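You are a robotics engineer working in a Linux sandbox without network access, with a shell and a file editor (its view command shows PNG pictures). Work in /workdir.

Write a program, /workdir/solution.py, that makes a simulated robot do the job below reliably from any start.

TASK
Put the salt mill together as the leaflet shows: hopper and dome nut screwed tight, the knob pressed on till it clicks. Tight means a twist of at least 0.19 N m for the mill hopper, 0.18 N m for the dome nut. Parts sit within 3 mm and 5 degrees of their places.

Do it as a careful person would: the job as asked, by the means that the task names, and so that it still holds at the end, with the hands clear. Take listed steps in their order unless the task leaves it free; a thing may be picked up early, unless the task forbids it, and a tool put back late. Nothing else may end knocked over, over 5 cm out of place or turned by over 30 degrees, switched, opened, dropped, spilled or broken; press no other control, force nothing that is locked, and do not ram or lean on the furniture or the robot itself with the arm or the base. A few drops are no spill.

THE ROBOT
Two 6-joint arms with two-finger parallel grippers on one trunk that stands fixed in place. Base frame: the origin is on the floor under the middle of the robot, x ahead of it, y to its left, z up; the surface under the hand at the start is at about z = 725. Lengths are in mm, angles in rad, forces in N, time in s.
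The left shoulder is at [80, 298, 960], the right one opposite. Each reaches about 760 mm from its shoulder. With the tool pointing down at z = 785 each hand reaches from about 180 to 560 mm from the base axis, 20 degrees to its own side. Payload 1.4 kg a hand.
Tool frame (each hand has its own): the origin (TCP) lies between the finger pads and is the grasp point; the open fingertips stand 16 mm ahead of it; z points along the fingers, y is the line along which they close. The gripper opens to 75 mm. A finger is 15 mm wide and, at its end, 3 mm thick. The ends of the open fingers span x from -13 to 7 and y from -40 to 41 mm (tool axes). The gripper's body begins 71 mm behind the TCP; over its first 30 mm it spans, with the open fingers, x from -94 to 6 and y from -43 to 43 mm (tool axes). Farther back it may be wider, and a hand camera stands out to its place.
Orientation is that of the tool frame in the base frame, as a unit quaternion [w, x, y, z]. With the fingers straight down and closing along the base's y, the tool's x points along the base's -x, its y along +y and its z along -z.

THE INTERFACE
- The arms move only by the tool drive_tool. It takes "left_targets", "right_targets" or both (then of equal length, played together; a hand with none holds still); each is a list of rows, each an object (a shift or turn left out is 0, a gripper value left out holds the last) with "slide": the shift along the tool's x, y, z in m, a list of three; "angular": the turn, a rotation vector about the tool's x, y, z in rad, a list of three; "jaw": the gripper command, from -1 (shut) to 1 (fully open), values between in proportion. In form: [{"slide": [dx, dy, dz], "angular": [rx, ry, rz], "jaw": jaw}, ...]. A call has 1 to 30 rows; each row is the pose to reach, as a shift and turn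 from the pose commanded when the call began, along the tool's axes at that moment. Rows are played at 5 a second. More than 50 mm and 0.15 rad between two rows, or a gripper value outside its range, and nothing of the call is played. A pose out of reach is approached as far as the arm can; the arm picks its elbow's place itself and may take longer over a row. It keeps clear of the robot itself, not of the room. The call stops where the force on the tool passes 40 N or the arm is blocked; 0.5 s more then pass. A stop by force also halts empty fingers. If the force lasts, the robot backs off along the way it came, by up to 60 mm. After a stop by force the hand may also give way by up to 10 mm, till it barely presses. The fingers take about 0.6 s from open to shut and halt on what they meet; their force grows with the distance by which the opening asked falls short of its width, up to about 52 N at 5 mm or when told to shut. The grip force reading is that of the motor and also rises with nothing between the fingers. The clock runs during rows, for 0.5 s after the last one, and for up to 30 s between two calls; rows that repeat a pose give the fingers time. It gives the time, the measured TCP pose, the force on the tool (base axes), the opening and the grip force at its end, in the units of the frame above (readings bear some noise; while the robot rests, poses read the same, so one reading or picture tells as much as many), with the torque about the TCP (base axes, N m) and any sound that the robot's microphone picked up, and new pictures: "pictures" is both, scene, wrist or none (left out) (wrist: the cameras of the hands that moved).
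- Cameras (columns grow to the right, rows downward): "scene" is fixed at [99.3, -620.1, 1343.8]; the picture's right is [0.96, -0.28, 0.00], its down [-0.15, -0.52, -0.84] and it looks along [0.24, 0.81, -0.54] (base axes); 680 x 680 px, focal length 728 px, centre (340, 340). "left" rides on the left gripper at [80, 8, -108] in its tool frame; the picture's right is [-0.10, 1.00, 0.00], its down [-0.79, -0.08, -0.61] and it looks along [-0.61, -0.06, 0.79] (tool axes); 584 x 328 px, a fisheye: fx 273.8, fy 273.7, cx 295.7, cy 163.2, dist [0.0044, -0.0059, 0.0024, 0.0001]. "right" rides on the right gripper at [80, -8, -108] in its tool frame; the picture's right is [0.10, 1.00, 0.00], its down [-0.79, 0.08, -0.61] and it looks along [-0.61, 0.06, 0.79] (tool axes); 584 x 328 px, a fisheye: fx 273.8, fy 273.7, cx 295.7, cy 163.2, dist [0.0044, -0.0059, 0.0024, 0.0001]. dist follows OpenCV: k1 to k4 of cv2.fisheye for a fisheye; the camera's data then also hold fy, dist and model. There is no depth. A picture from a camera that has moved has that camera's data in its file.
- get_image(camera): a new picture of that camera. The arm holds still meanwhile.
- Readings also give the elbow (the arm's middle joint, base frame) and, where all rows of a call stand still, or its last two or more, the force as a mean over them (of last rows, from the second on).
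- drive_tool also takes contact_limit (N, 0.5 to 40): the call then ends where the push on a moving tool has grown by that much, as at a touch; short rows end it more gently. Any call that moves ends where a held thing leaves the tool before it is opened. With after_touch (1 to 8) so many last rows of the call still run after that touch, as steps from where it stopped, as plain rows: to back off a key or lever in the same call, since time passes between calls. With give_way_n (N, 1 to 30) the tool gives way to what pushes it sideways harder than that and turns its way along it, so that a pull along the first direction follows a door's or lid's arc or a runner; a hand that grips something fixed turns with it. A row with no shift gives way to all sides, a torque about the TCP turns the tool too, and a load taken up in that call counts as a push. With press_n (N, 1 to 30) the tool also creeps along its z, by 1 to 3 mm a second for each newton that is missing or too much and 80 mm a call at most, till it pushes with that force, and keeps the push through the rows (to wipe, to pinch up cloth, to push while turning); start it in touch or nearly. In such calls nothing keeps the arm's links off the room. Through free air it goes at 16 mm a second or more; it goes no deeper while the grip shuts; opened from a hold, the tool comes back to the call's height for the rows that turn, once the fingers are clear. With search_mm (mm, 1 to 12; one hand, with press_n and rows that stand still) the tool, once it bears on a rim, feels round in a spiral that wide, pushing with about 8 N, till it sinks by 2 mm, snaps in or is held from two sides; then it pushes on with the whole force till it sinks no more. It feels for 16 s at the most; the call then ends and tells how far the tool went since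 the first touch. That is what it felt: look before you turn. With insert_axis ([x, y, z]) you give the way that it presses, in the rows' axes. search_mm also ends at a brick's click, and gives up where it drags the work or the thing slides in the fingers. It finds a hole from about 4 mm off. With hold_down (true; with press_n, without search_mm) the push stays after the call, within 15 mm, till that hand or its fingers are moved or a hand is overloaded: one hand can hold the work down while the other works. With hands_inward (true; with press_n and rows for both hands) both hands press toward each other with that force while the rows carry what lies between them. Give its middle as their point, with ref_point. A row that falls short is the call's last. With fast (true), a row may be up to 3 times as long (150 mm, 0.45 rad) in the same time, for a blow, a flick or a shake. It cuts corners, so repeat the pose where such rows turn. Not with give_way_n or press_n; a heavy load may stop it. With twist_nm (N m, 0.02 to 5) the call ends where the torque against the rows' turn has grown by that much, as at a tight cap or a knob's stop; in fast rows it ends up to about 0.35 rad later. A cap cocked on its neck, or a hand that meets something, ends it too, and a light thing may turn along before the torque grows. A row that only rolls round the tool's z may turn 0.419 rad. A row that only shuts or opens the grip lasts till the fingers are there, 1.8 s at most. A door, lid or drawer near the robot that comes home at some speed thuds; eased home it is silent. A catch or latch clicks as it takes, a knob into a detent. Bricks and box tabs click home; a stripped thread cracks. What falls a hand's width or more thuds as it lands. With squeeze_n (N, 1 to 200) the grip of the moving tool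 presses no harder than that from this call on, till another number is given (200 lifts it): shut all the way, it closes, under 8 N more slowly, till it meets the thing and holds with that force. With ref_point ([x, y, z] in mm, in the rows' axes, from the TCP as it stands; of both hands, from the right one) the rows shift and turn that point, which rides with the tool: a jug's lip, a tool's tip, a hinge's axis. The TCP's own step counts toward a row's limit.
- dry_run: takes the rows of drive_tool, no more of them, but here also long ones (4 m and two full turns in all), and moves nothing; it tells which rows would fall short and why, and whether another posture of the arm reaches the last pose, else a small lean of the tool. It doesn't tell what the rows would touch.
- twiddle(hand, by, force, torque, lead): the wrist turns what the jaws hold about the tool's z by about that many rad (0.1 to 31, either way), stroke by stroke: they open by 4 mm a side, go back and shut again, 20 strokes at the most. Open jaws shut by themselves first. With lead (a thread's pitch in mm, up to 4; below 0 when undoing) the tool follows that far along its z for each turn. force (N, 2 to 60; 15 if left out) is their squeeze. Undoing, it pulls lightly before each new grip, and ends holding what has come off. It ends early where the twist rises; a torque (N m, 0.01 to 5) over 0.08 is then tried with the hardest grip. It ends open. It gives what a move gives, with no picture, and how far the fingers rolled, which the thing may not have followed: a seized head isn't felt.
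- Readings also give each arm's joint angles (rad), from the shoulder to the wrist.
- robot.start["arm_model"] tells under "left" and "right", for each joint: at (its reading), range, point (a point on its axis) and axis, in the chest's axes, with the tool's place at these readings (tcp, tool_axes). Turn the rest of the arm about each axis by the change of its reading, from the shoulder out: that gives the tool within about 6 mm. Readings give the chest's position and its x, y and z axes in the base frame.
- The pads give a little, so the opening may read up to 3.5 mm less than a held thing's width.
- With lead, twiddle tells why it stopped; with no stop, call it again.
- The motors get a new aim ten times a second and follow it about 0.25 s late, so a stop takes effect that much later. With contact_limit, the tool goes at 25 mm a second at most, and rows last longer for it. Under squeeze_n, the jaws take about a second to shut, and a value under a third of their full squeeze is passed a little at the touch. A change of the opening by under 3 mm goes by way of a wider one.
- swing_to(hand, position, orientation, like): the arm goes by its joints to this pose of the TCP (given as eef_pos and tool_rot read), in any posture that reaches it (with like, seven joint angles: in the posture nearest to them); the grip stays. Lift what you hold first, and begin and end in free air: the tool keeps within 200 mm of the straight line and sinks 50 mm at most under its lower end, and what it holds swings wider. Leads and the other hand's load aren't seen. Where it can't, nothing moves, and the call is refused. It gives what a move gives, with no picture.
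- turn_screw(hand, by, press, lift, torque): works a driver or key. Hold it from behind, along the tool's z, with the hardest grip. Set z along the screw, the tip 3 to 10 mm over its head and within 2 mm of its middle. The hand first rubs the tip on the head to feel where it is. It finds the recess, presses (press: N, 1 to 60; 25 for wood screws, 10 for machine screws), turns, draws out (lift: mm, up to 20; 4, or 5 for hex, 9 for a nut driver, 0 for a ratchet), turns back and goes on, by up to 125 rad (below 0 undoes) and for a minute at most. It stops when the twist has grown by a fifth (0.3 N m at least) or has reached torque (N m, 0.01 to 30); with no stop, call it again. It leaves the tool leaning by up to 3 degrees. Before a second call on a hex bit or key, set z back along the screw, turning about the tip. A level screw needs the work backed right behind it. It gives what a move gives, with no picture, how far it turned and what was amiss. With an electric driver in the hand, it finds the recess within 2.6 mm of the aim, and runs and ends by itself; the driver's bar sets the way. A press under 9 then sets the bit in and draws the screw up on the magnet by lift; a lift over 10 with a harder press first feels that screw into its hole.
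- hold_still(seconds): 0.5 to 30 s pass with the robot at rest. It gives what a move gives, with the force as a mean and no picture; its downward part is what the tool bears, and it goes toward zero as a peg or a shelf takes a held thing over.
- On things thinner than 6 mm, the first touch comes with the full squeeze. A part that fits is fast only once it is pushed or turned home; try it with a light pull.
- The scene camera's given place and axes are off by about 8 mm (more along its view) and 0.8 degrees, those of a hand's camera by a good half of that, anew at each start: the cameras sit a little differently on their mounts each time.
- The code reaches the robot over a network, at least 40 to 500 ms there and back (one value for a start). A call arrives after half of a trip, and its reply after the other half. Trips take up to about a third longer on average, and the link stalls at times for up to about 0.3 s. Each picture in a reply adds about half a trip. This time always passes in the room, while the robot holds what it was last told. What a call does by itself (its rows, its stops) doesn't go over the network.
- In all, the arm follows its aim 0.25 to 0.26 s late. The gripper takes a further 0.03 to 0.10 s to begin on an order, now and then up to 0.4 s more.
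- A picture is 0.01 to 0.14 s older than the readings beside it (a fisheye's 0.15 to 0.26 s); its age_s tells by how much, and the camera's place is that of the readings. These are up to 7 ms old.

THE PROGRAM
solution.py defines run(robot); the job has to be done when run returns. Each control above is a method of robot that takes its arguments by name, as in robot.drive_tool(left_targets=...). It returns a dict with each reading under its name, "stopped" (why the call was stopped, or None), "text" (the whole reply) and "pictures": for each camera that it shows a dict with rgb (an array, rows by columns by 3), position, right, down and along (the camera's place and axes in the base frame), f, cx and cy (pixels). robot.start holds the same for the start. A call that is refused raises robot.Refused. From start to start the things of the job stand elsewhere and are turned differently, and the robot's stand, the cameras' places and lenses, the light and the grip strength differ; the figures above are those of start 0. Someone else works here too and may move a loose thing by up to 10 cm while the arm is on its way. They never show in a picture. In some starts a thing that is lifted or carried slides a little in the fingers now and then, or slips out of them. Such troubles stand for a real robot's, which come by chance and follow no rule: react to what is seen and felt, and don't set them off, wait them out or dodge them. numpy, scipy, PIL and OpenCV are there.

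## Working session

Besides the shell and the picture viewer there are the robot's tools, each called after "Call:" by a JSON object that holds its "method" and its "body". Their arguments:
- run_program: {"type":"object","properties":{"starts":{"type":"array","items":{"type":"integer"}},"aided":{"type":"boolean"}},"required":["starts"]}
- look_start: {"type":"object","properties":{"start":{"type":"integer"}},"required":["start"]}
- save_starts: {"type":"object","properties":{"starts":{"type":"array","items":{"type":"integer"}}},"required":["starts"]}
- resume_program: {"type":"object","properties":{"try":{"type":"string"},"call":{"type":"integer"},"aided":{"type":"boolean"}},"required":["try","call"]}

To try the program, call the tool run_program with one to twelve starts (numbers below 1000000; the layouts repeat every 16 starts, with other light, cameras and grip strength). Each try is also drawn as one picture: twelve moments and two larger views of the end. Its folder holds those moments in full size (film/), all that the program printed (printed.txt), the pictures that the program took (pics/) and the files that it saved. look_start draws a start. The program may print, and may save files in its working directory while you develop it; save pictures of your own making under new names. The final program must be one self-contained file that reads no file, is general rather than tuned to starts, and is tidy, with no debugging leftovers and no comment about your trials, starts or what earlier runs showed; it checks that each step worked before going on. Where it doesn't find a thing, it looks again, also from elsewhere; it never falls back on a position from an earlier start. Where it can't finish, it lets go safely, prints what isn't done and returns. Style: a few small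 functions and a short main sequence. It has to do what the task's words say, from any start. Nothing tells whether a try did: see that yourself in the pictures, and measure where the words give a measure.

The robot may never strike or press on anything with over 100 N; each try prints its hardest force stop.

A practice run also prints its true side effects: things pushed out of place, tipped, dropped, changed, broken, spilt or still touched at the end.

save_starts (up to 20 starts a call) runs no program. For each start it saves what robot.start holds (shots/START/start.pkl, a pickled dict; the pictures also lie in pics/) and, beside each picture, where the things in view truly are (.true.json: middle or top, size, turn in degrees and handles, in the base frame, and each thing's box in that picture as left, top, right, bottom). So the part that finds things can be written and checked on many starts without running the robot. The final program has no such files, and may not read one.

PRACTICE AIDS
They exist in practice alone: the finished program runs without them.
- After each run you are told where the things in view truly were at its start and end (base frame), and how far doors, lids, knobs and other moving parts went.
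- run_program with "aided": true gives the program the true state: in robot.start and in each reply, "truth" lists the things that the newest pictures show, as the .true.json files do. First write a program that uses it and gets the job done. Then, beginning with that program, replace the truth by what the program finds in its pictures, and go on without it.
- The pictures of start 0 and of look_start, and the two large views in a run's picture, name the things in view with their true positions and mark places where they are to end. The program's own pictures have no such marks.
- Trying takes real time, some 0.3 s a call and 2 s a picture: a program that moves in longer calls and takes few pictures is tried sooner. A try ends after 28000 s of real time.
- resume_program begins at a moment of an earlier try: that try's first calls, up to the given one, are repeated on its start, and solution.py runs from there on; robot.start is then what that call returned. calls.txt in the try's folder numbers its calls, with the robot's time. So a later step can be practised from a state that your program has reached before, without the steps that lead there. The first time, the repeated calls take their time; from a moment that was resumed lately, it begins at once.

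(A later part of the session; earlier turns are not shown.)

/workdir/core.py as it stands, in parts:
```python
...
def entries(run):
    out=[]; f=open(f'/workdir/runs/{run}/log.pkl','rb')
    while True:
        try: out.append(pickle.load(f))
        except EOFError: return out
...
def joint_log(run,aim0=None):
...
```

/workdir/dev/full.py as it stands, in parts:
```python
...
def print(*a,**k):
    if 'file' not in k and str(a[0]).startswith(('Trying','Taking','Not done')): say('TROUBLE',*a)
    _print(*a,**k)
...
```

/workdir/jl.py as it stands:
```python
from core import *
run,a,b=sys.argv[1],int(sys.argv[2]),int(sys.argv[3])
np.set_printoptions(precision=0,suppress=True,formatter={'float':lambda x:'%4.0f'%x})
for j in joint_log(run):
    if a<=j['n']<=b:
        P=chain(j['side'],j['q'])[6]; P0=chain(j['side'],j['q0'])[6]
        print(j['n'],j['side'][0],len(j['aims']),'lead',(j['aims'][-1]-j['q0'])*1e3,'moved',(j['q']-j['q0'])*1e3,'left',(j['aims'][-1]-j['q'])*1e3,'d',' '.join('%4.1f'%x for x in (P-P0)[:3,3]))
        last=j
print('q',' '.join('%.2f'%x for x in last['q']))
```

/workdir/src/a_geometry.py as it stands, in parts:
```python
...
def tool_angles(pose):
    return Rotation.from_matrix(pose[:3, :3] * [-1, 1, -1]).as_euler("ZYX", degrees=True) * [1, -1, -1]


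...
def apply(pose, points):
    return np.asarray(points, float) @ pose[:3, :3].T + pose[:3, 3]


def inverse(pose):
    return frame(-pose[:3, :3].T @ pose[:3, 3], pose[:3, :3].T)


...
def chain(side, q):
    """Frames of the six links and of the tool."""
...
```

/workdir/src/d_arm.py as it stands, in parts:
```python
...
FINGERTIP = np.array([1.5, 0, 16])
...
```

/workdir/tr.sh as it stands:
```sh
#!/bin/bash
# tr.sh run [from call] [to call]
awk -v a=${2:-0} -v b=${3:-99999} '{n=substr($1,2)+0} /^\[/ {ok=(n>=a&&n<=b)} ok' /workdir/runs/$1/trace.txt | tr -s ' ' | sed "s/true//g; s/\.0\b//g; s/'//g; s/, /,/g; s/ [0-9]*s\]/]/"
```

```bash
cd /workdir && python3 jl.py 021_start22 330 428 | grep ' r '; python3 - <<'E'
from core import *
np.set_printoptions(precision=2,suppress=True)
for j in joint_log('021_start22'):
    if j['n'] in(411,412,413,414) and j['side']=='right': print(j['n'],j['aims'][[0,-1]],j['aims'].min(0),j['aims'].max(0),{k:v for k,v in j['e']['reply'].items() if k.startswith('right') and 'allow' in k}, j['e']['reply']['text'][-200:])
E
```

```text
343 r 9 lead [ -33 -343  419    6  138  190] moved [ -31 -314  406   -4  126  176] left [  -2  -29   12   10   12   14] d -77.5 -65.5 20.9
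345 r 4 lead [  -2   88   55 -129   12   14] moved [  -0   71   40 -112    2    2] left [  -2   17   15  -17   10   11] d -0.6 -0.7 -31.8
346 r 3 lead [  13   32   19  -38   10   11] moved [   6    6   15  -30    2    1] left [   6   25    4   -8    8   11] d -1.4  2.2 -4.4
347 r 2 lead [   8   -2   -1  -19    1    1] moved [  -0   -2   -1   -3   -2   -0] left [   8   -1    0  -17    2    1] d  1.3  0.6  1.3
348 r 2 lead [   2   23   -1  -19  -21  -17] moved [  -1    2    1   -6  -10   -8] left [   3   22   -2  -13  -11   -9] d  0.2  0.9 -0.5
349 r 2 lead [   3   22   -2  -13  -11   -9] moved [  -1   -0    0   -3   -5   -3] left [   4   22   -2  -10   -6   -6] d  0.5  0.6  0.4
351 r 6 lead [   4  -86  -42   97   -6   -6] moved [   1  -52  -17   85    1   -2] left [   3  -34  -25   12   -7   -5] d -3.9 -1.5 19.2
352 r 20 lead [ 270   91 -948  811   36   86] moved [ 270  134 -966  839   28   78] left [  -0  -43   18  -28    8    8] d -2.2 147.4 177.3
356 r 19 lead [  -0   35  415 -458   18    8] moved [   2   16  408 -435   12    2] left [  -2   19    6  -23    6    6] d  1.6  0.1 -107.9
357 r 2 lead [   2   25   -0  -38  -23    2] moved [   2    5    1  -18   -9    0] left [   0   20   -2  -20  -15    1] d  1.1  3.9 -1.2
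358 r 2 lead [   2   -2  -20   -4   -0    2] moved [   0   -1   -2   -0    0   -1] left [   1   -0  -18   -4   -1    3] d  0.5  0.5  1.3
361 r 2 lead [   2   -2   -1   14   23    2] moved [  -1    1   -1    9   11   -0] left [   3   -2   -1    5   11    2] d -0.1 -2.9 -0.9
362 r 2 lead [   2   -2   -1  -24   -0   18] moved [   1   -0    1   -4   -1    3] left [   1   -1   -2  -20    1   15] d -0.0  1.1  0.2
363 r 2 lead [   2   -2  -21   -5   -0  -15] moved [  -0   -0    0    0   -1   -8] left [   2   -1  -21   -6    1   -6] d  0.1 -0.3  0.1
364 r 2 lead [   2   -2  -23   -5   -0   22] moved [  -0   -0   -2   -1    1   11] left [   2   -2  -21   -5   -1   11] d  0.4  0.7  0.8
365 r 2 lead [   2   40   -5   -5   -0    2] moved [   1   18    2   -6    1   -1] left [   1   22   -8    1   -1    3] d -0.8 -0.4 -9.3
366 r 2 lead [   1   23   20  -26   -1    3] moved [   0    1   -1   -0    1   -0] left [   1   22   21  -26   -2    3] d  0.1  0.0 -0.4
369 r 1 lead [   1    9    4  -12   -2    3] moved [  -0   -1   -1    1   -1    0] left [   1   10    5  -13   -1    3] d  0.2  0.1  0.8
370 r 2 lead [   1   10    5  -13   -1    3] moved [  -0   -0    1   -8    0   -0] left [   2   11    4   -5   -1    3] d  1.3  0.8  0.5
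371 r 4 lead [   2  -50  -81   94   -1    3] moved [   1  -20  -64   82    1    0] left [   0  -30  -17   12   -2    3] d  0.7  1.1 23.9
375 r 23 lead [-855 -760  386  685   -3 -156] moved [-855 -735  369  676    1 -145] left [   0  -25   18    9   -4  -12] d -137.4 -381.4 133.2
412 r 20 lead [ 534 1065 -576 -670   67  269] moved [ 525 1062 -583 -671   63  264] left [   9    3    7    2    4    5] d 248.6 234.3 -231.9
414 r 4 lead [  11   42   65  -93  -24  -14] moved [   0   36   30  -71  -14   -1] left [  11    7   35  -22  -10  -13] d -0.1  2.6 -23.3
415 r 3 lead [  12    7   40  -37   19  -13] moved [   0   12    1   -3    9   -5] left [  12   -5   39  -34   10   -8] d -1.2 -2.2 -6.2
416 r 2 lead [  12   -4   -0   14   -0   18] moved [   0   -1  -19   13   -2    4] left [  12   -3   19    1    1   14] d  3.1  1.7  5.6
417 r 2 lead [  14   -4   35  -25   -0   15] moved [   1    1   -1    4    0    7] left [  13   -4   37  -29   -1    8] d -0.7  0.4 -0.1
418 r 2 lead [  13   -4   41  -33   -0  -17] moved [  -0    1   -2   -5   -1   -6] left [  14   -5   42  -28    0  -12] d  1.5  0.2  0.2
419 r 2 lead [  14   -4   46  -29   -0  -13] moved [   0    0   -0   -0    0   -4] left [  13   -4   46  -29   -1   -9] d  0.0 -0.1 -0.2
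420 r 2 lead [  13   -4   47  -29   -0    1] moved [  -0    0   -0   -0   -1    0] left [  13   -4   47  -29    0    1] d -0.0  0.1 -0.1
421 r 2 lead [  13   -4   47  -10   -0    1] moved [   1    1    6   -4    1    0] left [  13   -5   41   -6   -1    1] d -1.3 -0.3 -2.3
422 r 2 lead [  13   -5   41   -6   -1    1] moved [   0   -0    1    0   -0    0] left [  12   -5   40   -6   -1    1] d -0.5  0.1 -0.2
424 r 6 lead [   9  -66  -36   73   -1    1] moved [  -2   -9  -38   68   -0   -0] left [  11  -58    2    5   -1    1] d -1.8 -1.7 11.7
425 r 24 lead [ 316 -129 -510  635  -76 -126] moved [ 308 -104 -542  662  -72 -115] left [   7  -25   33  -27   -3  -11] d -100.5 139.5 182.5
412 [[-0.17 -0.08  1.71  1.27  1.54 -0.16]
 [ 0.36  1.    1.13  0.6   1.61  0.12]] [-0.17 -0.08  1.13  0.56  1.54 -0.16] [0.36 1.   1.78 1.27 1.61 0.12] {"right joints allow a turn about the tool's z of": [1.92, -2.269]} right_elbow: [287.3, -217.4, 1102.4]
right joints allow a turn about the tool's z of: [1.92, -2.269]
chest position: [-0.1, -0.1, 960.1]
chest axes: [[1.0, 0.0, 0.0], [0.0, 1.0, 0.0], [0.0, 0.0, 1.0]]
414 [[0.36 1.02 1.15 0.55 1.58 0.12]
 [0.36 1.04 1.18 0.5  1.58 0.1 ]] [0.36 1.02 1.15 0.5  1.58 0.1 ] [0.36 1.04 1.18 0.55 1.58 0.12] {"right joints allow a turn about the tool's z of": [1.92, -2.094]} right_elbow: [291.8, -215.6, 1100.1]
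right joints allow a turn about the tool's z of: [1.92, -2.094]
chest position: [-0.1, -0.1, 960.1]
chest axes: [[1.0, 0.0, 0.0], [0.0, 1.0, 0.0], [0.0, 0.0, 1.0]]
```

```bash
cd /workdir && sh_() { ./tr.sh 021_start$1 $2 $3 | sed 's/ r \[[^]]*\]//; s/ sup \[[^]]*\]//' | grep -v 'watcher\|stop ' | sed 's/\[\([a-z ]*\),spindle\]/\1/' | cut -c1-150; }; echo == 22; sh_ 22 895 945; python3 jl.py 021_start22 897 904;  echo == 16; sh_ 16 106 241; sh_ 16 489 530;  echo == 20; sh_ 20 780 940 | grep -v 'over\|dipped\|again'
```

```text
== 22
[896] measure base 7 q0.54 d [0.2 1.2 0.1] at [454.3 12.7 725.1] -3 ([470,21] y-93 t0 z725)
[896] measure crank 1 q0.50 d [-1.7 0.5 1.5] at [453.5 12. 886.7] 40 ([495,44] y42 t5 z878)
[896] height [crank] 161.7 ([495,44] y42 t5 z878)
[897] CHECKPOINT put the crank on call 897 real 2739 cpu 183
[899] EXTRA right hand out of reach,approached as far as the arm can row 3 (row 3: the arm cant take that pose from this posture; short by 3 mm and 0 
[900] measure dome nut 1 q0.00 d [0. 0. 0.] at [ 495.8 -214.5 725. ] -0 ([517,-204] y142 t0 z725)
[900] TROUBLE Trying to put the dome nut on: the dome nut is not where it was seen
[902] STOPPED stopped (right hand): the force on the tool passed its limit at 40 N (the readings are from after the stop); the commanded pose is now t
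[931] measure base 1 q0.61 d [-0.2 -0.6 -0.3] at [454.1 12.1 724.8] -4 ([470,21] y-93 t0 z725)
[933] measure dome nut 1 q0.54 d [-3.5 1.2 -0.4] at [ 494.2 -214. 724.6] 0 ([517,-204] y142 t0 z725)
[943] grip dome nut 1 q0.69 d [-0.2 1. 0.1] at [ 494.5 -214.8 725.1] -0 ([518,-206] y140 t1 z725)
898 l 13 lead [-772  -74 -491 1133 -552 -700] moved [-765  -92 -466 1118 -546 -690] left [  -7   18  -25   16   -6  -10] d -114.9 208.4 88.5
899 r 26 lead [-447 -120  908 -781  159  430] moved [  -2  145 -451  239   -1   -2] left [-445 -264 1358 -1020  161  432] d 12.4  8.5 47.3
903 r 1 lead [  -1  -29    4   -4    2    0] moved [   1    0   44  -31    0    0] left [  -2  -29  -40   27    2   -0] d  0.0  0.7 -11.4
904 r 2 lead [  -2  -29  -40   27    2   -0] moved [  -1  -14  -30    8   -0   -1] left [  -1  -15  -10   19    3    1] d  2.6  1.6 15.5
q 0.66 1.02 0.44 1.28 1.41 -0.45
== 16
[107] measure crank 1 q0.65 d [-0. 0.6 0.1] at [378.5 -45.1 725.1] -104 ([382,-79] y-107 t0 z725)
[118] TROUBLE Trying to draw the base within reach: the fingers missed the crank
[149] measure base 1 q0.56 d [-0.3 -0.2 0.3] at [436.7 55.6 724.4] 0 ([450,55] y-90 t0 z725)
[151] measure crank 1 q0.52 d [-0.6 0.3 1.1] at [377.9 -45.4 726.1] -106 ([382,-79] y-107 t0 z725)
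[159] grip crank 1 q0.55 d [-0.8 -0.2 0.5] at [376.5 -45.5 727.2] -105 ([382,-79] y-106 t0 z725)
[166] measure crank 1 q0.51 d [1.1 0.9 0.4] at [ 372.9 -122.1 725.4] -151 ([356,-141] y-150 t0 z725)
[168] measure dome nut 1 q0.74 d [ 0.2 1.3 -0.7] at [306.5 -45.2 724.3] 0 ([319,-47] y-20 t0 z725)
[172] grip dome nut 1 q0.86 d [ 1.4 2.7 -1.7] at [308.1 -43. 722.8] -0 ([320,-46] y-21 t0 z725)
[175] EXTRA right hand out of reach,approached as far as the arm can row 1 (row 1: the arm would meet the robots body; short by 19 mm and 0.035 rad)
[179] measure dome nut 1 q0.58 d [-5.1 -4.8 -0.8] at [243.3 -40.4 724.2] -0 ([257,-42] y-21 t0 z725)
[181] measure base 1 q0.56 d [-0.7 -0.1 -0.1] at [436. 55.5 724.9] 0 ([450,55] y-90 t0 z725)
[192] TROUBLE Trying to draw the base within reach: the fingers missed the base
[223] measure base 1 q0.58 d [ 0.5 0.1 -0.8] at [436.6 55.6 724.2] 0 ([450,55] y-90 t0 z725)
[225] measure base 1 q0.60 d [-0.8 -0.1 -0.1] at [435.8 55.4 724.9] 0 ([450,55] y-90 t0 z725)
[229] grip base 1 q0.63 d [-0.9 0.5 -0.6] at [435.1 55. 725. ] 0 ([450,55] y-90 t0 z725)
[234] slid [base] [-13.7,-8.8,-0] 0.042 727.8 ([421,36] y-92 t0 z725)
[235] slid [base] [0.1,-1,-0] 0.047 727.7 ([407,28] y-91 t0 z725)
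[240] measure base 2 q0.49 d [0.2 0.4 0.2] at [389.6 25.4 725.2] -1 ([404,25] y-91 t0 z725)
[241] CHECKPOINT draw the base within reach call 241 real 906 cpu 91
[491] measure crank 1 q0.01 d [-0.9 -0. 0. ] at [ 372. -123. 725.] -151 ([442,-194] y-132 t0 z725)
[491] TROUBLE Trying to put the crank on: the crank is not where it was seen
[524] measure base 1 q0.59 d [-0.5 -0.4 -0.4] at [389.8 25.4 725.4] -1 ([404,25] y-91 t0 z725)
[526] measure crank 1 q0.63 d [-0.1 0.9 0.5] at [ 451.4 -166.4 725.5] -132 ([442,-194] y-132 t0 z725)
[530] grip crank 1 q0.56 d [-0. 0.6 0.6] at [ 452.2 -167.8 726.1] -132 ([443,-195] y-133 t0 z725)
== 20
[800] measure base 3 q0.50 d [-0.6 0. 0.4] at [445.3 11. 725.4] -2 ([457,14] y-92 t0 z725)
[800] grip spindle 1 q0.54 d [-0.9 0.6 1. ] at [441.9 12.8 798.1] 43 ([456,15] y-130 t35 z798)
[847] measure base 3 q0.51 d [ 0.4 -0.2 0.1] at [445.7 10.8 725.1] -2 ([457,14] y-92 t0 z725)
[847] grip spindle 1 q0.52 d [-0.5 0.4 -0.2] at [442.5 13.6 796.4] 43 ([457,15] y-131 t37 z798)
[884] TROUBLE Trying to put the spindle in: the spindle catches on its way down
[903] measure base 1 q0.66 d [-0.3 -0.3 -1. ] at [445.3 10.5 724.2] -2 ([457,14] y-92 t0 z725)
[903] TROUBLE Trying to put the spindle in: no free way
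[918] measure base 1 q0.67 d [-0.2 0.2 -0.6] at [445.2 10.8 724.4] -2 ([457,14] y-92 t0 z725)
[918] TROUBLE Trying to put the spindle in: no free way
[933] measure base 1 q0.60 d [ 0.6 -0. -0.7] at [445.7 10.7 724.3] -2 ([457,14] y-92 t0 z725)
[933] TROUBLE Trying to put the spindle in: no free way
[933] TROUBLE Not done: put the spindle in
[937] END real 2505 cpu 185
```

```bash
cd /workdir && python3 - <<'E'
from core import *
import re
np.set_printoptions(precision=0,suppress=True)
for run in sorted(glob.glob('runs/021_*')):
    run=run.split('/')[1]
    ms=[(int(m.group(1)),m.group(2)) for l in open(f'runs/{run}/trace.txt') for m in [re.match(r'\[(\d+) .*missed the (.*)',l)] if m]
    if not ms: continue
    J={j['n']:j for j in joint_log(run)}; T={}
    E=entries(run)
    for n,name in ms[:2]:
        j=J[n-2]; r=j['e']['reply']; s=j['side']
        f=[e for e in E if e['kind']=='fit' and e['n']<n][-1]; v=f['views'][0]
        P=chain(s,j['q'])[6]; off=v['hand']@inverse(chain(s,v['q'])[6])
        H=off@P; part=f['motion']@f['poses'][f['names'][0]]
        print(run[-2:],n,name,s,'open',r[s+'_grip_width'],'tip in part',apply(inverse(part)@H,FINGERTIP),'angles',tool_angles(inverse(part)@H),'lead',(j['aims'][-1]-j['q'])*1e3,'calls since look',n-f['n'])
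    
for j in joint_log('021_start22'):
    if j['n']==899: np.set_printoptions(precision=2); print(j['q0'],j['aims'][:6])
E
```

```text
16 118 crank right open 0.2 tip in part [ 1. -4. 38.] angles [170.  27.   0.] lead [  -2.  131.   53. -142.    7.   -3.] calls since look 11
16 192 base right open 0.0 tip in part [ 2. -1. 97.] angles [45. 21. -0.] lead [  4.  76.  36. -66.  16.   2.] calls since look 11
18 179 drawer left open 66.9 tip in part [-25.  -0.  21.] angles [ 0. 27. -0.] lead [  1. -19.   1. -19.   8.  10.] calls since look 6
18 215 drawer left open 67.2 tip in part [-23.  -3.  21.] angles [-0. 27.  0.] lead [  0. -23.  -3. -10.  -6.   0.] calls since look 6
20 94 drawer left open 0.0 tip in part [-61. 101.  57.] angles [-22.  22.  -0.] lead [ 270.  714. -308. -362.  272.  629.] calls since look 12
23 643 dome nut left open 0.1 tip in part [ 3.  1. 43.] angles [-14.  21.  -0.] lead [  -2.  212.   74. -229.  -36.  -44.] calls since look 11
23 690 dome nut left open 0.0 tip in part [-8.  3. 42.] angles [-15.  19.  -0.] lead [  14.  224.   70. -268.   -3.   -4.] calls since look 11
25 80 drawer right open 67.2 tip in part [-25.  -1.  19.] angles [-0. 27. -0.] lead [ -2.   4. -23.   2.  -2.  -1.] calls since look 11
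27 106 drawer right open 0.0 tip in part [-29.  -3.  66.] angles [ 0. 27.  1.] lead [ -22.  158.   71. -202.    0.  -41.] calls since look 11
27 147 drawer right open 0.0 tip in part [-28. -24.  63.] angles [ 4. 25.  3.] lead [  41.  189.   -4. -190.   47.  111.] calls since look 11
[ 0.66  0.85  0.8   1.08  1.41 -0.45] [[ 0.67  0.85  0.82  1.07  1.42 -0.45]
 [ 0.67  0.89  0.65  1.18  1.42 -0.45]
 [ 0.67  0.98  0.41  1.34  1.42 -0.45]
 [ 0.62  0.79  0.68  1.2   1.45 -0.39]
 [ 0.59  0.72  0.81  1.14  1.46 -0.35]
 [ 0.55  0.66  0.91  1.1   1.47 -0.31]]
```

```bash
cd /workdir && python3 jl.py 021_start16 102 119;  python3 jl.py 021_start16 175 193; python3 - <<'E'
from core import *
for e in entries('021_start16'):
    if e['kind']=='call' and e['n'] in(108,109): print([l for l in e['reply']['text'].split('\n') if not l.startswith(('left','chest','truth'))][:14], e['reply']['time_s'])
E
```

```text
102 r 11 lead [  53   76  131 -132   18   51] moved [  43  -11   53    4   -0   39] left [   9   87   79 -136   18   12] d -26.3  0.9 -10.7
103 r 5 lead [   9  -32   39  -12   19   10] moved [  -1  -75  -58  114    1   -0] left [  10   42   98 -125   18   10] d  1.6  1.6 43.4
106 r 26 lead [-363  -36  453 -455 -673 -1336] moved [-360 -145  374 -306 -677 -1320] left [  -3  109   79 -150    4  -15] d 36.4 -106.7 -30.2
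108 r 8 lead [ -11  196   85 -229  -30  -81] moved [  -4   77   25  -89  -28  -58] left [  -6  119   60 -140   -3  -23] d  0.4  1.1 -30.3
109 r 14 lead [  -8  136   62 -160   22  -22] moved [  -1    7    8  -22    1   -4] left [  -6  129   54 -138   20  -18] d  1.1 -0.4 -3.6
110 r 2 lead [  -1  118   68 -142   28  -19] moved [   2   -0    7   -3    6   -6] left [  -2  118   61 -139   22  -13] d -1.2 -1.4 -1.7
111 r 2 lead [  -1  123   65 -144   24  -13] moved [   2    0    9   -4    4    0] left [  -2  123   56 -140   20  -14] d -2.1 -1.5 -2.2
112 r 2 lead [  -1  129   59 -144   21  -16] moved [   0    0    1   -0    1   -0] left [  -1  129   59 -144   21  -16] d -0.3 -0.1 -0.3
113 r 2 lead [  -1  133   63 -146   22  -17] moved [  -0    3    6   -2   -0   -4] left [  -0  131   57 -144   23  -13] d -1.9 -1.5 -2.6
114 r 2 lead [  -1  136   58 -146   24   15] moved [   2    7    0   -1    4    6] left [  -2  130   58 -145   20    9] d -1.0 -0.3 -2.6
115 r 2 lead [  -1  135   59 -147    5   -2] moved [   1    4    1   -1   -2    1] left [  -1  131   57 -146    7   -3] d -1.2 -0.2 -1.7
116 r 2 lead [  -1  131   57 -146    7   -3] moved [   1    0    5   -5    0    0] left [  -2  131   53 -142    7   -3] d -0.8 -0.3 -0.9
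117 r 2 lead [  -2  131   53 -142    7   -3] moved [   0    0    1   -1   -0   -0] left [  -2  130   52 -141    7   -3] d -0.2 -0.1 -0.3
118 r 6 lead [  -2  -98  -48  134    7   -3] moved [  -3 -142 -130  262   -1   -1] left [   2   44   82 -128    7   -2] d  7.5  3.5 73.6
q 0.60 0.40 1.89 0.38 1.28 -0.58
175 r 5 lead [  10   87   21 -110   11   19] moved [   0   -0    0    0    1    0] left [   9   87   21 -110   10   19] d  0.0 -0.0 -0.0
176 r 1 lead [   3   12    4   -7    6    6] moved [  -4  -77   -4   65   -1   -0] left [   6   89    8  -73    7    6] d  1.0 -0.4 21.6
177 r 2 lead [   6   89    8  -73    7    6] moved [  -1    0   -4   25   -1   -1] left [   7   89   12  -98    8    8] d -2.3 -3.6 -0.4
178 r 5 lead [   5 -114  -64  162    8    8] moved [  -0 -180  -92  243   -0   -1] left [   6   65   28  -82    8    9] d  2.1  2.6 65.9
180 r 13 lead [-213  754 -1129  405  -84 -205] moved [-212  684 -1172  468  -83 -197] left [  -1   70   43  -64   -0   -8] d 195.1 88.3 35.3
182 r 7 lead [   8   97  121 -175   15   -8] moved [   4   24   70  -87    4   -2] left [   3   73   51  -89   11   -6] d -1.0  1.3 -29.0
183 r 12 lead [   7   80   62 -107   14   -6] moved [   1    1   15  -31   -0   -3] left [   6   79   48  -76   15   -3] d  2.1  2.5 -3.0
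184 r 2 lead [   8   72   61  -82    1   17] moved [   1   -1    5    0   -1    7] left [   7   72   56  -82    2   10] d -1.7 -0.3 -1.3
185 r 2 lead [   9   77   59  -86    1  -15] moved [   1    1   10   -6   -2   -8] left [   8   76   49  -80    3   -6] d -1.4 -0.5 -3.2
186 r 2 lead [   3   82   51  -83  -13   18] moved [  -1    0   10   -8   -7    7] left [   4   82   41  -75   -6   11] d -1.3 -0.2 -2.8
187 r 2 lead [   3   98    6  -58   21    1] moved [  -2   22  -26    7    4   -0] left [   5   77   31  -65   17    2] d  3.5  1.0 -3.6
188 r 2 lead [   3   70   68  -87   18    1] moved [  -1    0   21   -9   -0    0] left [   4   69   47  -79   19    1] d -2.5 -2.9 -5.9
189 r 2 lead [   3   87    8  -56   20    1] moved [  -0    7  -23    5    5    0] left [   3   81   30  -61   15    1] d  3.9  2.3  3.2
190 r 2 lead [   3   81   30  -61   15    1] moved [  -1    5   -6    5   -1   -1] left [   4   76   36  -66   16    2] d  0.1 -0.4 -1.1
191 r 2 lead [   4   76   36  -66   16    2] moved [  -1    0   -2    4    0    1] left [   4   76   38  -70   16    1] d -0.2 -0.6  0.1
192 r 6 lead [   4  -38  -91  112   15    1] moved [  -0  -43 -162  186   -0   -2] left [   5    5   71  -74   16    3] d  1.2  0.7 61.4
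q 0.73 0.84 0.95 0.92 1.50 -0.13
['time_s: 251.8', 'right_eef_pos: [394.9, -37.4, 799.3]', 'right_tool_rot: [0.235, -0.562, 0.778, 0.15]', 'right_force: [-0.7, 0.5, 3.1]', 'right_torque: [-0.09, 0.03, -0.11]', 'right_grip_width: 44.2', 'right_grasp_force: 0.1', 'right_joint angles: [0.602, 0.518, 0.0, 1.981, 0.155, 1.267, -0.574]', 'right_elbow: [183.8, -214.0, 1189.8]', "right joints allow a turn about the tool's z of: [2.793, -1.396]"] 251.8
['time_s: 255.2', 'right_eef_pos: [395.9, -37.8, 795.8]', 'right_tool_rot: [0.239, -0.563, 0.777, 0.149]', 'right_force: [0.7, -0.3, 2.5]', 'right_torque: [0.0, 0.09, -0.01]', 'right_grip_width: 44.2', 'right_grasp_force: 0.0', 'right_joint angles: [0.6, 0.527, 0.0, 1.99, 0.134, 1.269, -0.578]', 'right_elbow: [184.7, -217.4, 1185.6]', "right joints allow a turn about the tool's z of: [2.793, -1.396]"] 255.2
```

```bash
cd /workdir && ls && wc -l src/*.py dev/*.py && cat src/a_geometry.py src/b_camera.py
```

```text
G0.pkl
__pycache__
core.py
dev
jl.py
ledges.py
lib0.py
mk.sh
mock.py
old
pics
reach.py
runs
shots
solution.py
src
start0
t.py
t2.py
t3.py
tr.sh
util.py
v
   153 src/a_geometry.py
   226 src/b_camera.py
   210 src/c_shapes.py
   162 src/d_arm.py
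    58 src/e_find.py
   226 src/f_bench.py
   165 src/g_hands.py
   465 src/h_steps.py
    58 src/i_main.py
    14 dev/full.py
    64 dev/rec.py
    30 dev/x1.py
    13 dev/x2.py
    17 dev/x3.py
    47 dev/x4.py
     8 dev/x5.py
    15 dev/x6.py
    10 dev/x7.py
    38 dev/x8.py
    46 dev/x9.py
  2025 total
from collections import namedtuple
from itertools import combinations, product

import cv2
import numpy as np
from scipy.sparse import coo_matrix
from scipy.sparse.csgraph import connected_components
from scipy.spatial import ConvexHull
from scipy.spatial.distance import cdist
from scipy.spatial.transform import Rotation

TABLE = 725.0
UP = np.array([0.0, 0.0, 1.0])
SIGN = {"left": -1, "right": 1}


# ---------------------------------------------------------------- geometry

def rot(vector):
    return Rotation.from_rotvec(vector).as_matrix()


def rotvec(matrix):
    return Rotation.from_matrix(matrix).as_rotvec()


def turn(axis, angle):
    """Rotation about the x, y or z axis (0, 1 or 2)."""
    matrix, (i, j) = np.eye(3), ((1, 2), (2, 0), (0, 1))[axis]
    matrix[i, i] = matrix[j, j] = np.cos(angle)
    matrix[j, i], matrix[i, j] = np.sin(angle), -np.sin(angle)
    return matrix


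def frame(position=(0, 0, 0), rotation=np.eye(3)):
    pose = np.eye(4)
    pose[:3, :3], pose[:3, 3] = rotation, position
    return pose


def upright(position, yaw=0.0):
    return frame(position, turn(2, yaw))


def tool(position, yaw=0.0, pitch=0.0, roll=0.0):
    """Tool pose: fingers down, leaning forward by pitch and heading along yaw (degrees)."""
    yaw, pitch, roll = np.radians([yaw, pitch, roll])
    return frame(position, turn(2, yaw) @ turn(1, np.pi - pitch) @ turn(0, roll))


def tool_angles(pose):
    return Rotation.from_matrix(pose[:3, :3] * [-1, 1, -1]).as_euler("ZYX", degrees=True) * [1, -1, -1]


def moved(pose, shift):
    return frame(shift) @ pose


def apply(pose, points):
    return np.asarray(points, float) @ pose[:3, :3].T + pose[:3, 3]


def inverse(pose):
    return frame(-pose[:3, :3].T @ pose[:3, 3], pose[:3, :3].T)


def heading(pose):
    return np.arctan2(pose[1, 0], pose[0, 0])


def wrap(angle, period=2 * np.pi):
    return (angle + period / 2) % period - period / 2


def tilt(pose):
    return np.arccos(np.clip(pose[2, 2], -1, 1))


def unit(vectors):
    return vectors / np.maximum(np.linalg.norm(vectors, axis=-1, keepdims=True), 1e-9)


def skew(vectors):
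    return np.cross(np.eye(3), vectors[..., None, :])


# ---------------------------------------------------------------- the arm's kinematics

LINKS = np.array([(0, 0, 0), (20, 0, 0), (0, 0, 264), (-60, 0, 245), (0, 0, 73.9), (0, 0, 0), (44, 0, 166.4)])
AXES = (2, 1, 1, 1, 0, 2)
LOWEST = np.array([-1.6, -1.45, 0.45, -1.47, 0.12, -1.98])
HIGHEST = np.array([1.9, 1.95, 2.9, 1.47, 3.02, 1.98])
MASSES = ((1.5, (0, 0, 130)), (1.0, (-55, 0, 125)), (0.5, (-50, 0, 55)), (0.4, (0, 0, 0)), (0.65, (5, 0, 75)))


def shoulder(side):
    return np.array([60.0, -300.0 * SIGN[side], 960.0])


def senses(side):
    return np.array([SIGN[side], 1, 1, 1, SIGN[side], SIGN[side]])


def chain(side, q):
    """Frames of the six links and of the tool."""
    angles = senses(side) * (q - [0, 0, 0, 0, np.pi / 2, 0])
    frames = [frame(shoulder(side))]
    for link, axis, angle in zip(LINKS, AXES, angles):
        frames.append(frames[-1] @ frame(link, turn(axis, angle)))
    return np.array(frames[1:] + [frames[-1] @ frame(LINKS[6])])


def jacobian(side, frames, point):
    axes = frames[range(6), :3, AXES] * senses(side)[:, None]
    return np.vstack([np.cross(axes, point - frames[:6, :3, 3]).T, axes.T])


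def gravity_torque(side, frames):
    torque = np.zeros(6)
    for link, (mass, centre) in enumerate(MASSES, 1):
        torque[:link + 1] -= 0.00981 * mass * jacobian(side, frames, apply(frames[link], centre))[2, :link + 1]
    return torque


def joints_for(side, pose):
    """Joint angles for a tool pose; beyond its reach the elbow is straight."""
    wrist = apply(pose, -LINKS[6]) - shoulder(side)
    azimuth = np.arctan2(wrist[1], wrist[0])
    local = turn(2, -azimuth) @ pose[:3, :3]
    swing, lean = -np.arcsin(np.clip(local[1, 2], -1, 1)), np.arctan2(local[0, 2], local[2, 2]) % (2 * np.pi)
    roll = heading(turn(0, -swing) @ turn(1, -lean) @ local)
    out = np.hypot(*wrist[:2]) - LINKS[1, 0] - LINKS[4, 2] * np.sin(lean)
    high = wrist[2] - LINKS[4, 2] * np.cos(lean)
    upper, fore = np.linalg.norm(LINKS[2:4], axis=1)
    bend = np.arccos(np.clip((out ** 2 + high ** 2 - upper ** 2 - fore ** 2) / (2 * upper * fore), -1, 1))
    lift = np.arctan2(out, high) - np.arctan2(fore * np.sin(bend), upper + fore * np.cos(bend))
    elbow = bend + np.arctan2(-LINKS[3, 0], LINKS[3, 2])
    return senses(side) * [azimuth, lift, elbow, lean - lift - elbow, swing, roll] + [0, 0, 0, 0, np.pi / 2, 0]


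def joints_read(side, reply):
    """The motors' angles, from the coarse reading of the joints and the finer one of the tool."""
    q = np.radians(np.round(np.degrees(np.delete(reply[f"{side}_joint angles"], 2)), 1))
    frames, weights = chain(side, q), np.array([0.005] * 3 + [0.85] * 3)
    rotation = Rotation.from_quat(np.roll(reply[f"{side}_tool_rot"], -1)).as_matrix()
    miss = np.r_[reply[f"{side}_eef_pos"] - frames[6, :3, 3], rotvec(rotation @ frames[6, :3, :3].T)] * weights
    slopes = jacobian(side, frames, frames[6, :3, 3]) * weights[:, None]
    return q + np.linalg.solve(slopes.T @ slopes + np.eye(6), slopes.T @ miss)


def slack(q):
    """How far the joints are from their limits (rad)."""
    return min(np.min(q - LOWEST), np.min(HIGHEST - q))


# ---------------------------------------------------------------- hand cameras and calibration by sight

# An arm's errors: joint offsets (rad), sag (rad per N m), camera shift (mm) and camera turn (rad).
USUAL_ERRORS = np.r_[np.zeros(7), 0.0008, 0.001, 0.008, 0.01, np.zeros(7)]
ERROR_SPREAD = np.r_[0.03, 0.01, 0.01, 0.04, 0.04, 0.06, 1e-6, 0.0005, 0.001, 0.004, 0.005, 1e-6, 6, 4, 6, [0.006] * 3]
PLAY = np.array([0.0025, 0.002, 0.002, 0.0025, 0.003, 0.003])
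SIFT = cv2.SIFT_create(contrastThreshold=0.012, enable_precise_upscale=True)


def camera_mount(side):
    along = unit(np.array([-0.6083, 0.0608 * SIGN[side], 0.7914]))
    right = unit(np.cross(along, -UP)) * -1
    return frame((79.6, -7.96 * SIGN[side], -107.6), np.array([right, np.cross(along, right), along]).T)


def true_joints(side, q, errors):
    return q + errors[:6] + errors[6:12] * gravity_torque(side, chain(side, q))


def finger_corners(opening, sign):
    tip = [(x, sign * (opening / 2 + y), 16) for x in (-6, 6) for y in (0, 3)]
    root = [(x, sign * (opening / 2 + y), -62) for x in (-90, 6) for y in (0, 24)]
    return np.array(tip + root, float)


class View:
    """A picture of a hand camera, with the pose from which it was taken."""

    def __init__(self, side, picture, opening, lag, stand):
        self.side, self.rgb, self.opening, self.stand = side, picture["rgb"], opening, stand
        self.focal = np.array([picture["f"], picture["fy"]])
        self.centre = np.array([picture["cx"], picture["cy"]])
        self.bend = np.r_[np.array(picture["dist"])[::-1], 1.0]
        axes = Rotation.from_matrix(np.array([picture["right"], picture["down"], picture["along"]]).T).as_matrix()
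        self.q = joints_for(side, frame(picture["position"], axes) @ inverse(camera_mount(side))) + lag
        self.load = gravity_torque(side, chain(side, self.q))
        self.play = np.zeros(6)
        self.place(USUAL_ERRORS)
        self.tones = cv2.GaussianBlur(np.sqrt(self.rgb.astype(np.float32) + 10), (0, 0), 0.6)
        self.free = self.free_of_hand()
        keys, words = SIFT.detectAndCompute(cv2.cvtColor(self.rgb, cv2.COLOR_RGB2GRAY), self.free)
        self.spots = np.array([key.pt for key in keys]).reshape(-1, 2)
        self.words = np.sqrt(words / words.sum(1, keepdims=True)) if keys else np.zeros((0, 128), np.float32)

    def place(self, errors):
        """Sets the pose of hand and camera; returns its derivative by the arm's errors."""
        frames = self.stand @ chain(self.side, self.q + errors[:6] + errors[6:12] * self.load + self.play)
        self.hand, mount = frames[6], camera_mount(self.side)
        self.pose = self.hand @ frame(mount[:3, 3] + errors[12:15], rot(errors[15:]) @ mount[:3, :3])
        joints = jacobian(self.side, frames, self.pose[:3, 3])
        return np.hstack([joints, joints * self.load, np.kron(np.eye(2), self.hand[:3, :3])])

    def pixels(self, points):
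        local = (points - self.pose[:3, 3]) @ self.pose[:3, :3]
        off = np.maximum(np.hypot(local[..., 0], local[..., 1]), 1e-9)
        angle = np.arctan2(off, local[..., 2])
        return local[..., :2] * (angle * np.polyval(self.bend, angle ** 2) / off)[..., None] * self.focal + self.centre

    def slopes(self, points):
        """Derivative of the pixels by the points."""
        return np.stack([self.pixels(points + 0.01 * step) - self.pixels(points) for step in np.eye(3)], -1) * 100

    def rays(self, pixels):
        flat = (pixels - self.centre) / self.focal
        angle = bent = np.linalg.norm(flat, axis=-1, keepdims=True)
        for _ in range(3):
            angle = bent / np.polyval(self.bend, angle ** 2)
        return np.concatenate([unit(flat) * np.sin(angle), np.cos(angle)], -1) @ self.pose[:3, :3].T

    def shows(self, pixels):
        size = np.array(self.rgb.shape[1::-1])
        return (np.abs(pixels - size / 2) < size / 2 - 8).all(-1) & (np.linalg.norm(pixels - self.centre, axis=-1) < 275)

    def colour(self, points):
        """Median log of red and of blue over green at the points that are in view."""
        pixels = self.pixels(points)
        tones = self.tones[tuple(pixels[self.shows(pixels)].astype(int).T[::-1])]
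        return np.median(2 * np.log(tones[:, ::2] / tones[:, 1:2]), 0) if len(tones) else np.zeros(2)

    def sees(self, points):
        """Which points are in the picture and clear of the hand."""
        pixels = self.pixels(points)
        seen = self.shows(pixels)
        seen[seen] = self.free[tuple(pixels[seen].astype(int).T[::-1])]
        return seen

    def cover(self, points, margin=0):
        """Mask of the convex hull of points."""
        mask = np.zeros(self.rgb.shape[:2], np.uint8)
        cv2.fillConvexPoly(mask, cv2.convexHull(np.round(self.pixels(points)).astype(np.int32)), 1)
        return cv2.dilate(mask, np.ones((2 * margin + 1,) * 2, np.uint8))

    def free_of_hand(self, margin=12):
        rows, columns = np.indices(self.rgb.shape[:2])
        free = (np.hypot(columns - self.centre[0], rows - self.centre[1]) < 285).astype(np.uint8)
        body = [(x, y, -60) for x in (-90, 6) for y in np.linspace(-50, 50, 5)] + [(10, y, -100) for y in (-50, 50)]
        for corners in (finger_corners(self.opening, 1), finger_corners(self.opening, -1), body):
            free &= 1 - self.cover(apply(self.hand, corners), margin)
        return free


def alike(words, others, allowed=None):
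    """Index pairs of features that clearly match each other."""
    distance = np.sqrt(np.maximum(2 - 2 * words @ others.T, 0))
    if min(distance.shape) < 2:
        return np.zeros(0, int), np.zeros(0, int)
    if allowed is not None:
        distance[~allowed] = 0.7
    best, (first, second) = distance.argmin(1), np.partition(distance, 1, 1)[:, :2].T
    good = np.nonzero((first < 0.75 * second) & (distance.argmin(0)[best] == np.arange(len(best))))[0]
    return good, best[good]


def tracks_in(views):
    """Features seen in three views or more, as rows of (track, view, feature)."""
    starts = np.cumsum([0] + [len(view.spots) for view in views])
    links = []
    for i, j in combinations(range(len(views)), 2):
        a, b = alike(views[i].words, views[j].words)
        if len(a) >= 16:
            rays = [view.rays(view.spots[k]) @ view.pose[:3, :3] for view, k in ((views[i], a), (views[j], b))]
            _, fits = cv2.findEssentialMat(*[r[:, :2] / r[:, 2:] for r in rays], np.eye(3), cv2.RANSAC, 0.99, 0.004)
            if fits is not None and fits.sum() >= 14:
                links.append(np.c_[starts[i] + a, starts[j] + b][fits.ravel() > 0])
    links = np.vstack(links)
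    _, track = connected_components(coo_matrix((np.ones(len(links)), links.T), (starts[-1],) * 2), directed=False)
    owner = np.searchsorted(starts, np.arange(starts[-1]), "right") - 1
    size = np.bincount(track)
    good = (size >= 3) & (np.bincount(np.unique(np.c_[track, owner], axis=0)[:, 0]) == size)
    keep = np.nonzero(good[track])[0]
    return np.unique(track[keep], return_inverse=True)[1], owner[keep], keep - starts[owner[keep]]


def sightings(view, points, spots, scale):
    """Robustly weighted pixel errors, with their derivatives by the points and by the camera's pose."""
    miss = view.pixels(points) - spots
    weight = 2.5 / (1 + (miss ** 2).sum(1) / scale ** 2) ** (0.5 if scale > 1 else 1)
    by_point = view.slopes(points) * weight[:, None, None]
    by_pose = np.concatenate([-by_point, by_point @ skew(points - view.pose[:3, 3])], 2)
    return miss * weight[:, None], by_point, by_pose


class Sight:
    """Landmarks of the room, and the errors of both arms as their cameras reveal them."""

    def __init__(self, views):
        self.errors = {side: USUAL_ERRORS for side in SIGN}
        track, owner, feature = tracks_in(views)
        seen = [(track[owner == k], view.spots[feature[owner == k]]) for k, view in enumerate(views)]
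        lines, ends = np.zeros((track.max() + 1, 3, 3)) + 1e-3 * np.eye(3), np.zeros((track.max() + 1, 3, 1))
        for view, (index, spots) in zip(views, seen):
            rays = view.rays(spots)
            across = np.eye(3) - rays[:, :, None] * rays[:, None, :]
            lines[index] += across
            ends[index] += across @ view.pose[:3, 3:]
        self.points = np.linalg.solve(lines, ends + 1e-3 * np.array([[500], [0], [TABLE]]))[..., 0]
        for step in range(22):
            spread = self.adjust(views, seen, max(0.8, 25 * 0.78 ** step))
        self.spread = {side: spread[18 * k:18 * k + 18, 18 * k:18 * k + 18] for k, side in enumerate(SIGN)}
        self.remember(views, seen, [view.words[feature[owner == k]] for k, view in enumerate(views)])

    def adjust(self, views, seen, scale):
        """One step of bundle adjustment."""
        count, size = len(views), 36 + 6 * len(views)
        poses, pull = np.zeros((6 * count, 6 * count)), np.zeros(6 * count)
        points, drag = np.zeros((len(self.points), 3, 3)) + 1e-5 * np.eye(3), np.zeros((len(self.points), 3))
        mixed, by_error = np.zeros((len(self.points), 3, 6 * count)), np.zeros((6 * count, size))
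        for k, (view, (index, spots)) in enumerate(zip(views, seen)):
            own, arm = slice(6 * k, 6 * k + 6), 18 * list(SIGN).index(view.side)
            by_error[own, arm:arm + 18] = view.place(self.errors[view.side])
            by_error[own, 36 + 6 * k:42 + 6 * k] = by_error[own, arm:arm + 6]
            miss, by_point, by_pose = sightings(view, self.points[index], spots, scale)
            poses[own, own] = np.einsum("nij,nik->jk", by_pose, by_pose)
            pull[own] = np.einsum("nij,ni->j", by_pose, miss)
            points[index] += by_point.transpose(0, 2, 1) @ by_point
            drag[index] += np.einsum("nij,ni->nj", by_point, miss)
            mixed[index, :, own] = by_point.transpose(0, 2, 1) @ by_pose
        solved = np.linalg.solve(points, np.concatenate([mixed, drag[..., None]], 2))
        reduced = np.c_[poses, pull] - mixed.reshape(-1, 6 * count).T @ solved.reshape(-1, 6 * count + 1)
        prior = np.r_[ERROR_SPREAD, ERROR_SPREAD, np.tile(PLAY, count)] ** -2
        state = np.concatenate(list(self.errors.values()) + [view.play for view in views])
        spread = np.linalg.inv(by_error.T @ reduced[:, :-1] @ by_error + np.diag(prior))
        step = -spread @ (by_error.T @ reduced[:, -1] + prior * (state - np.r_[USUAL_ERRORS, USUAL_ERRORS, np.zeros(6 * count)]))
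        self.points -= solved @ np.r_[by_error @ step, 1]
        self.errors = dict(zip(SIGN, (state + step)[:36].reshape(2, 18)))
        for view, play in zip(views, (state + step)[36:].reshape(-1, 6)):
            view.play = play
            view.place(self.errors[view.side])
        return spread

    def remember(self, views, seen, words):
        """Keeps the landmarks that are well placed, each with its looks from all views."""
        kept, firmness = [], np.zeros((len(self.points), 3, 3))
        for view, (index, spots), word in zip(views, seen, words):
            good = np.linalg.norm(view.pixels(self.points[index]) - spots, axis=1) < 1.0
            slopes = view.slopes(self.points[index[good]])
            firmness[index[good]] += slopes.transpose(0, 2, 1) @ slopes
            kept.append((index[good], word[good]))
        index, word = map(np.concatenate, zip(*kept))
        firm = (np.linalg.eigvalsh(firmness)[:, 0] > 0.01) & (np.bincount(index, minlength=len(firmness)) >= 3)
        self.owner, self.words = index[firm[index]], word[firm[index]]

    def locate(self, view):
        """Finds a new view's true pose from the landmarks, and learns the arm's errors further."""
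        errors, prior = self.errors[view.side], np.diag(np.r_[np.zeros(18), PLAY ** -2])
        prior[:18, :18] = np.linalg.inv(self.spread[view.side])
        view.place(errors)
        points = self.points[self.owner]
        distance = np.sqrt(np.maximum(2 - 2 * view.words @ self.words.T, 0))
        distance[cdist(view.spots, view.pixels(points)) > 14] = 1
        good = np.nonzero(distance.min(1) < 0.5)[0]
        points, spots, change = points[distance[good].argmin(1)], view.spots[good], np.zeros(24)
        for scale in (8, 5, 3, 2, 1.2, 0.9, 0.9, 0.9):
            by_error = view.place(errors + change[:18])
            miss, _, by_pose = sightings(view, points, spots, scale)
            slopes = 0.5 * by_pose.reshape(-1, 6) @ np.c_[by_error, by_error[:, :6]]
            spread = np.linalg.inv(slopes.T @ slopes + prior)
            change -= spread @ (slopes.T @ miss.ravel() * 0.5 + prior @ change)
            view.play = change[18:]
        self.errors[view.side] = errors + change[:18]
        self.spread[view.side] = spread[:18, :18]
        view.place(self.errors[view.side])
        view.support = int((np.linalg.norm(view.pixels(points) - spots, axis=1) < 1.2).sum())
        return view
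```

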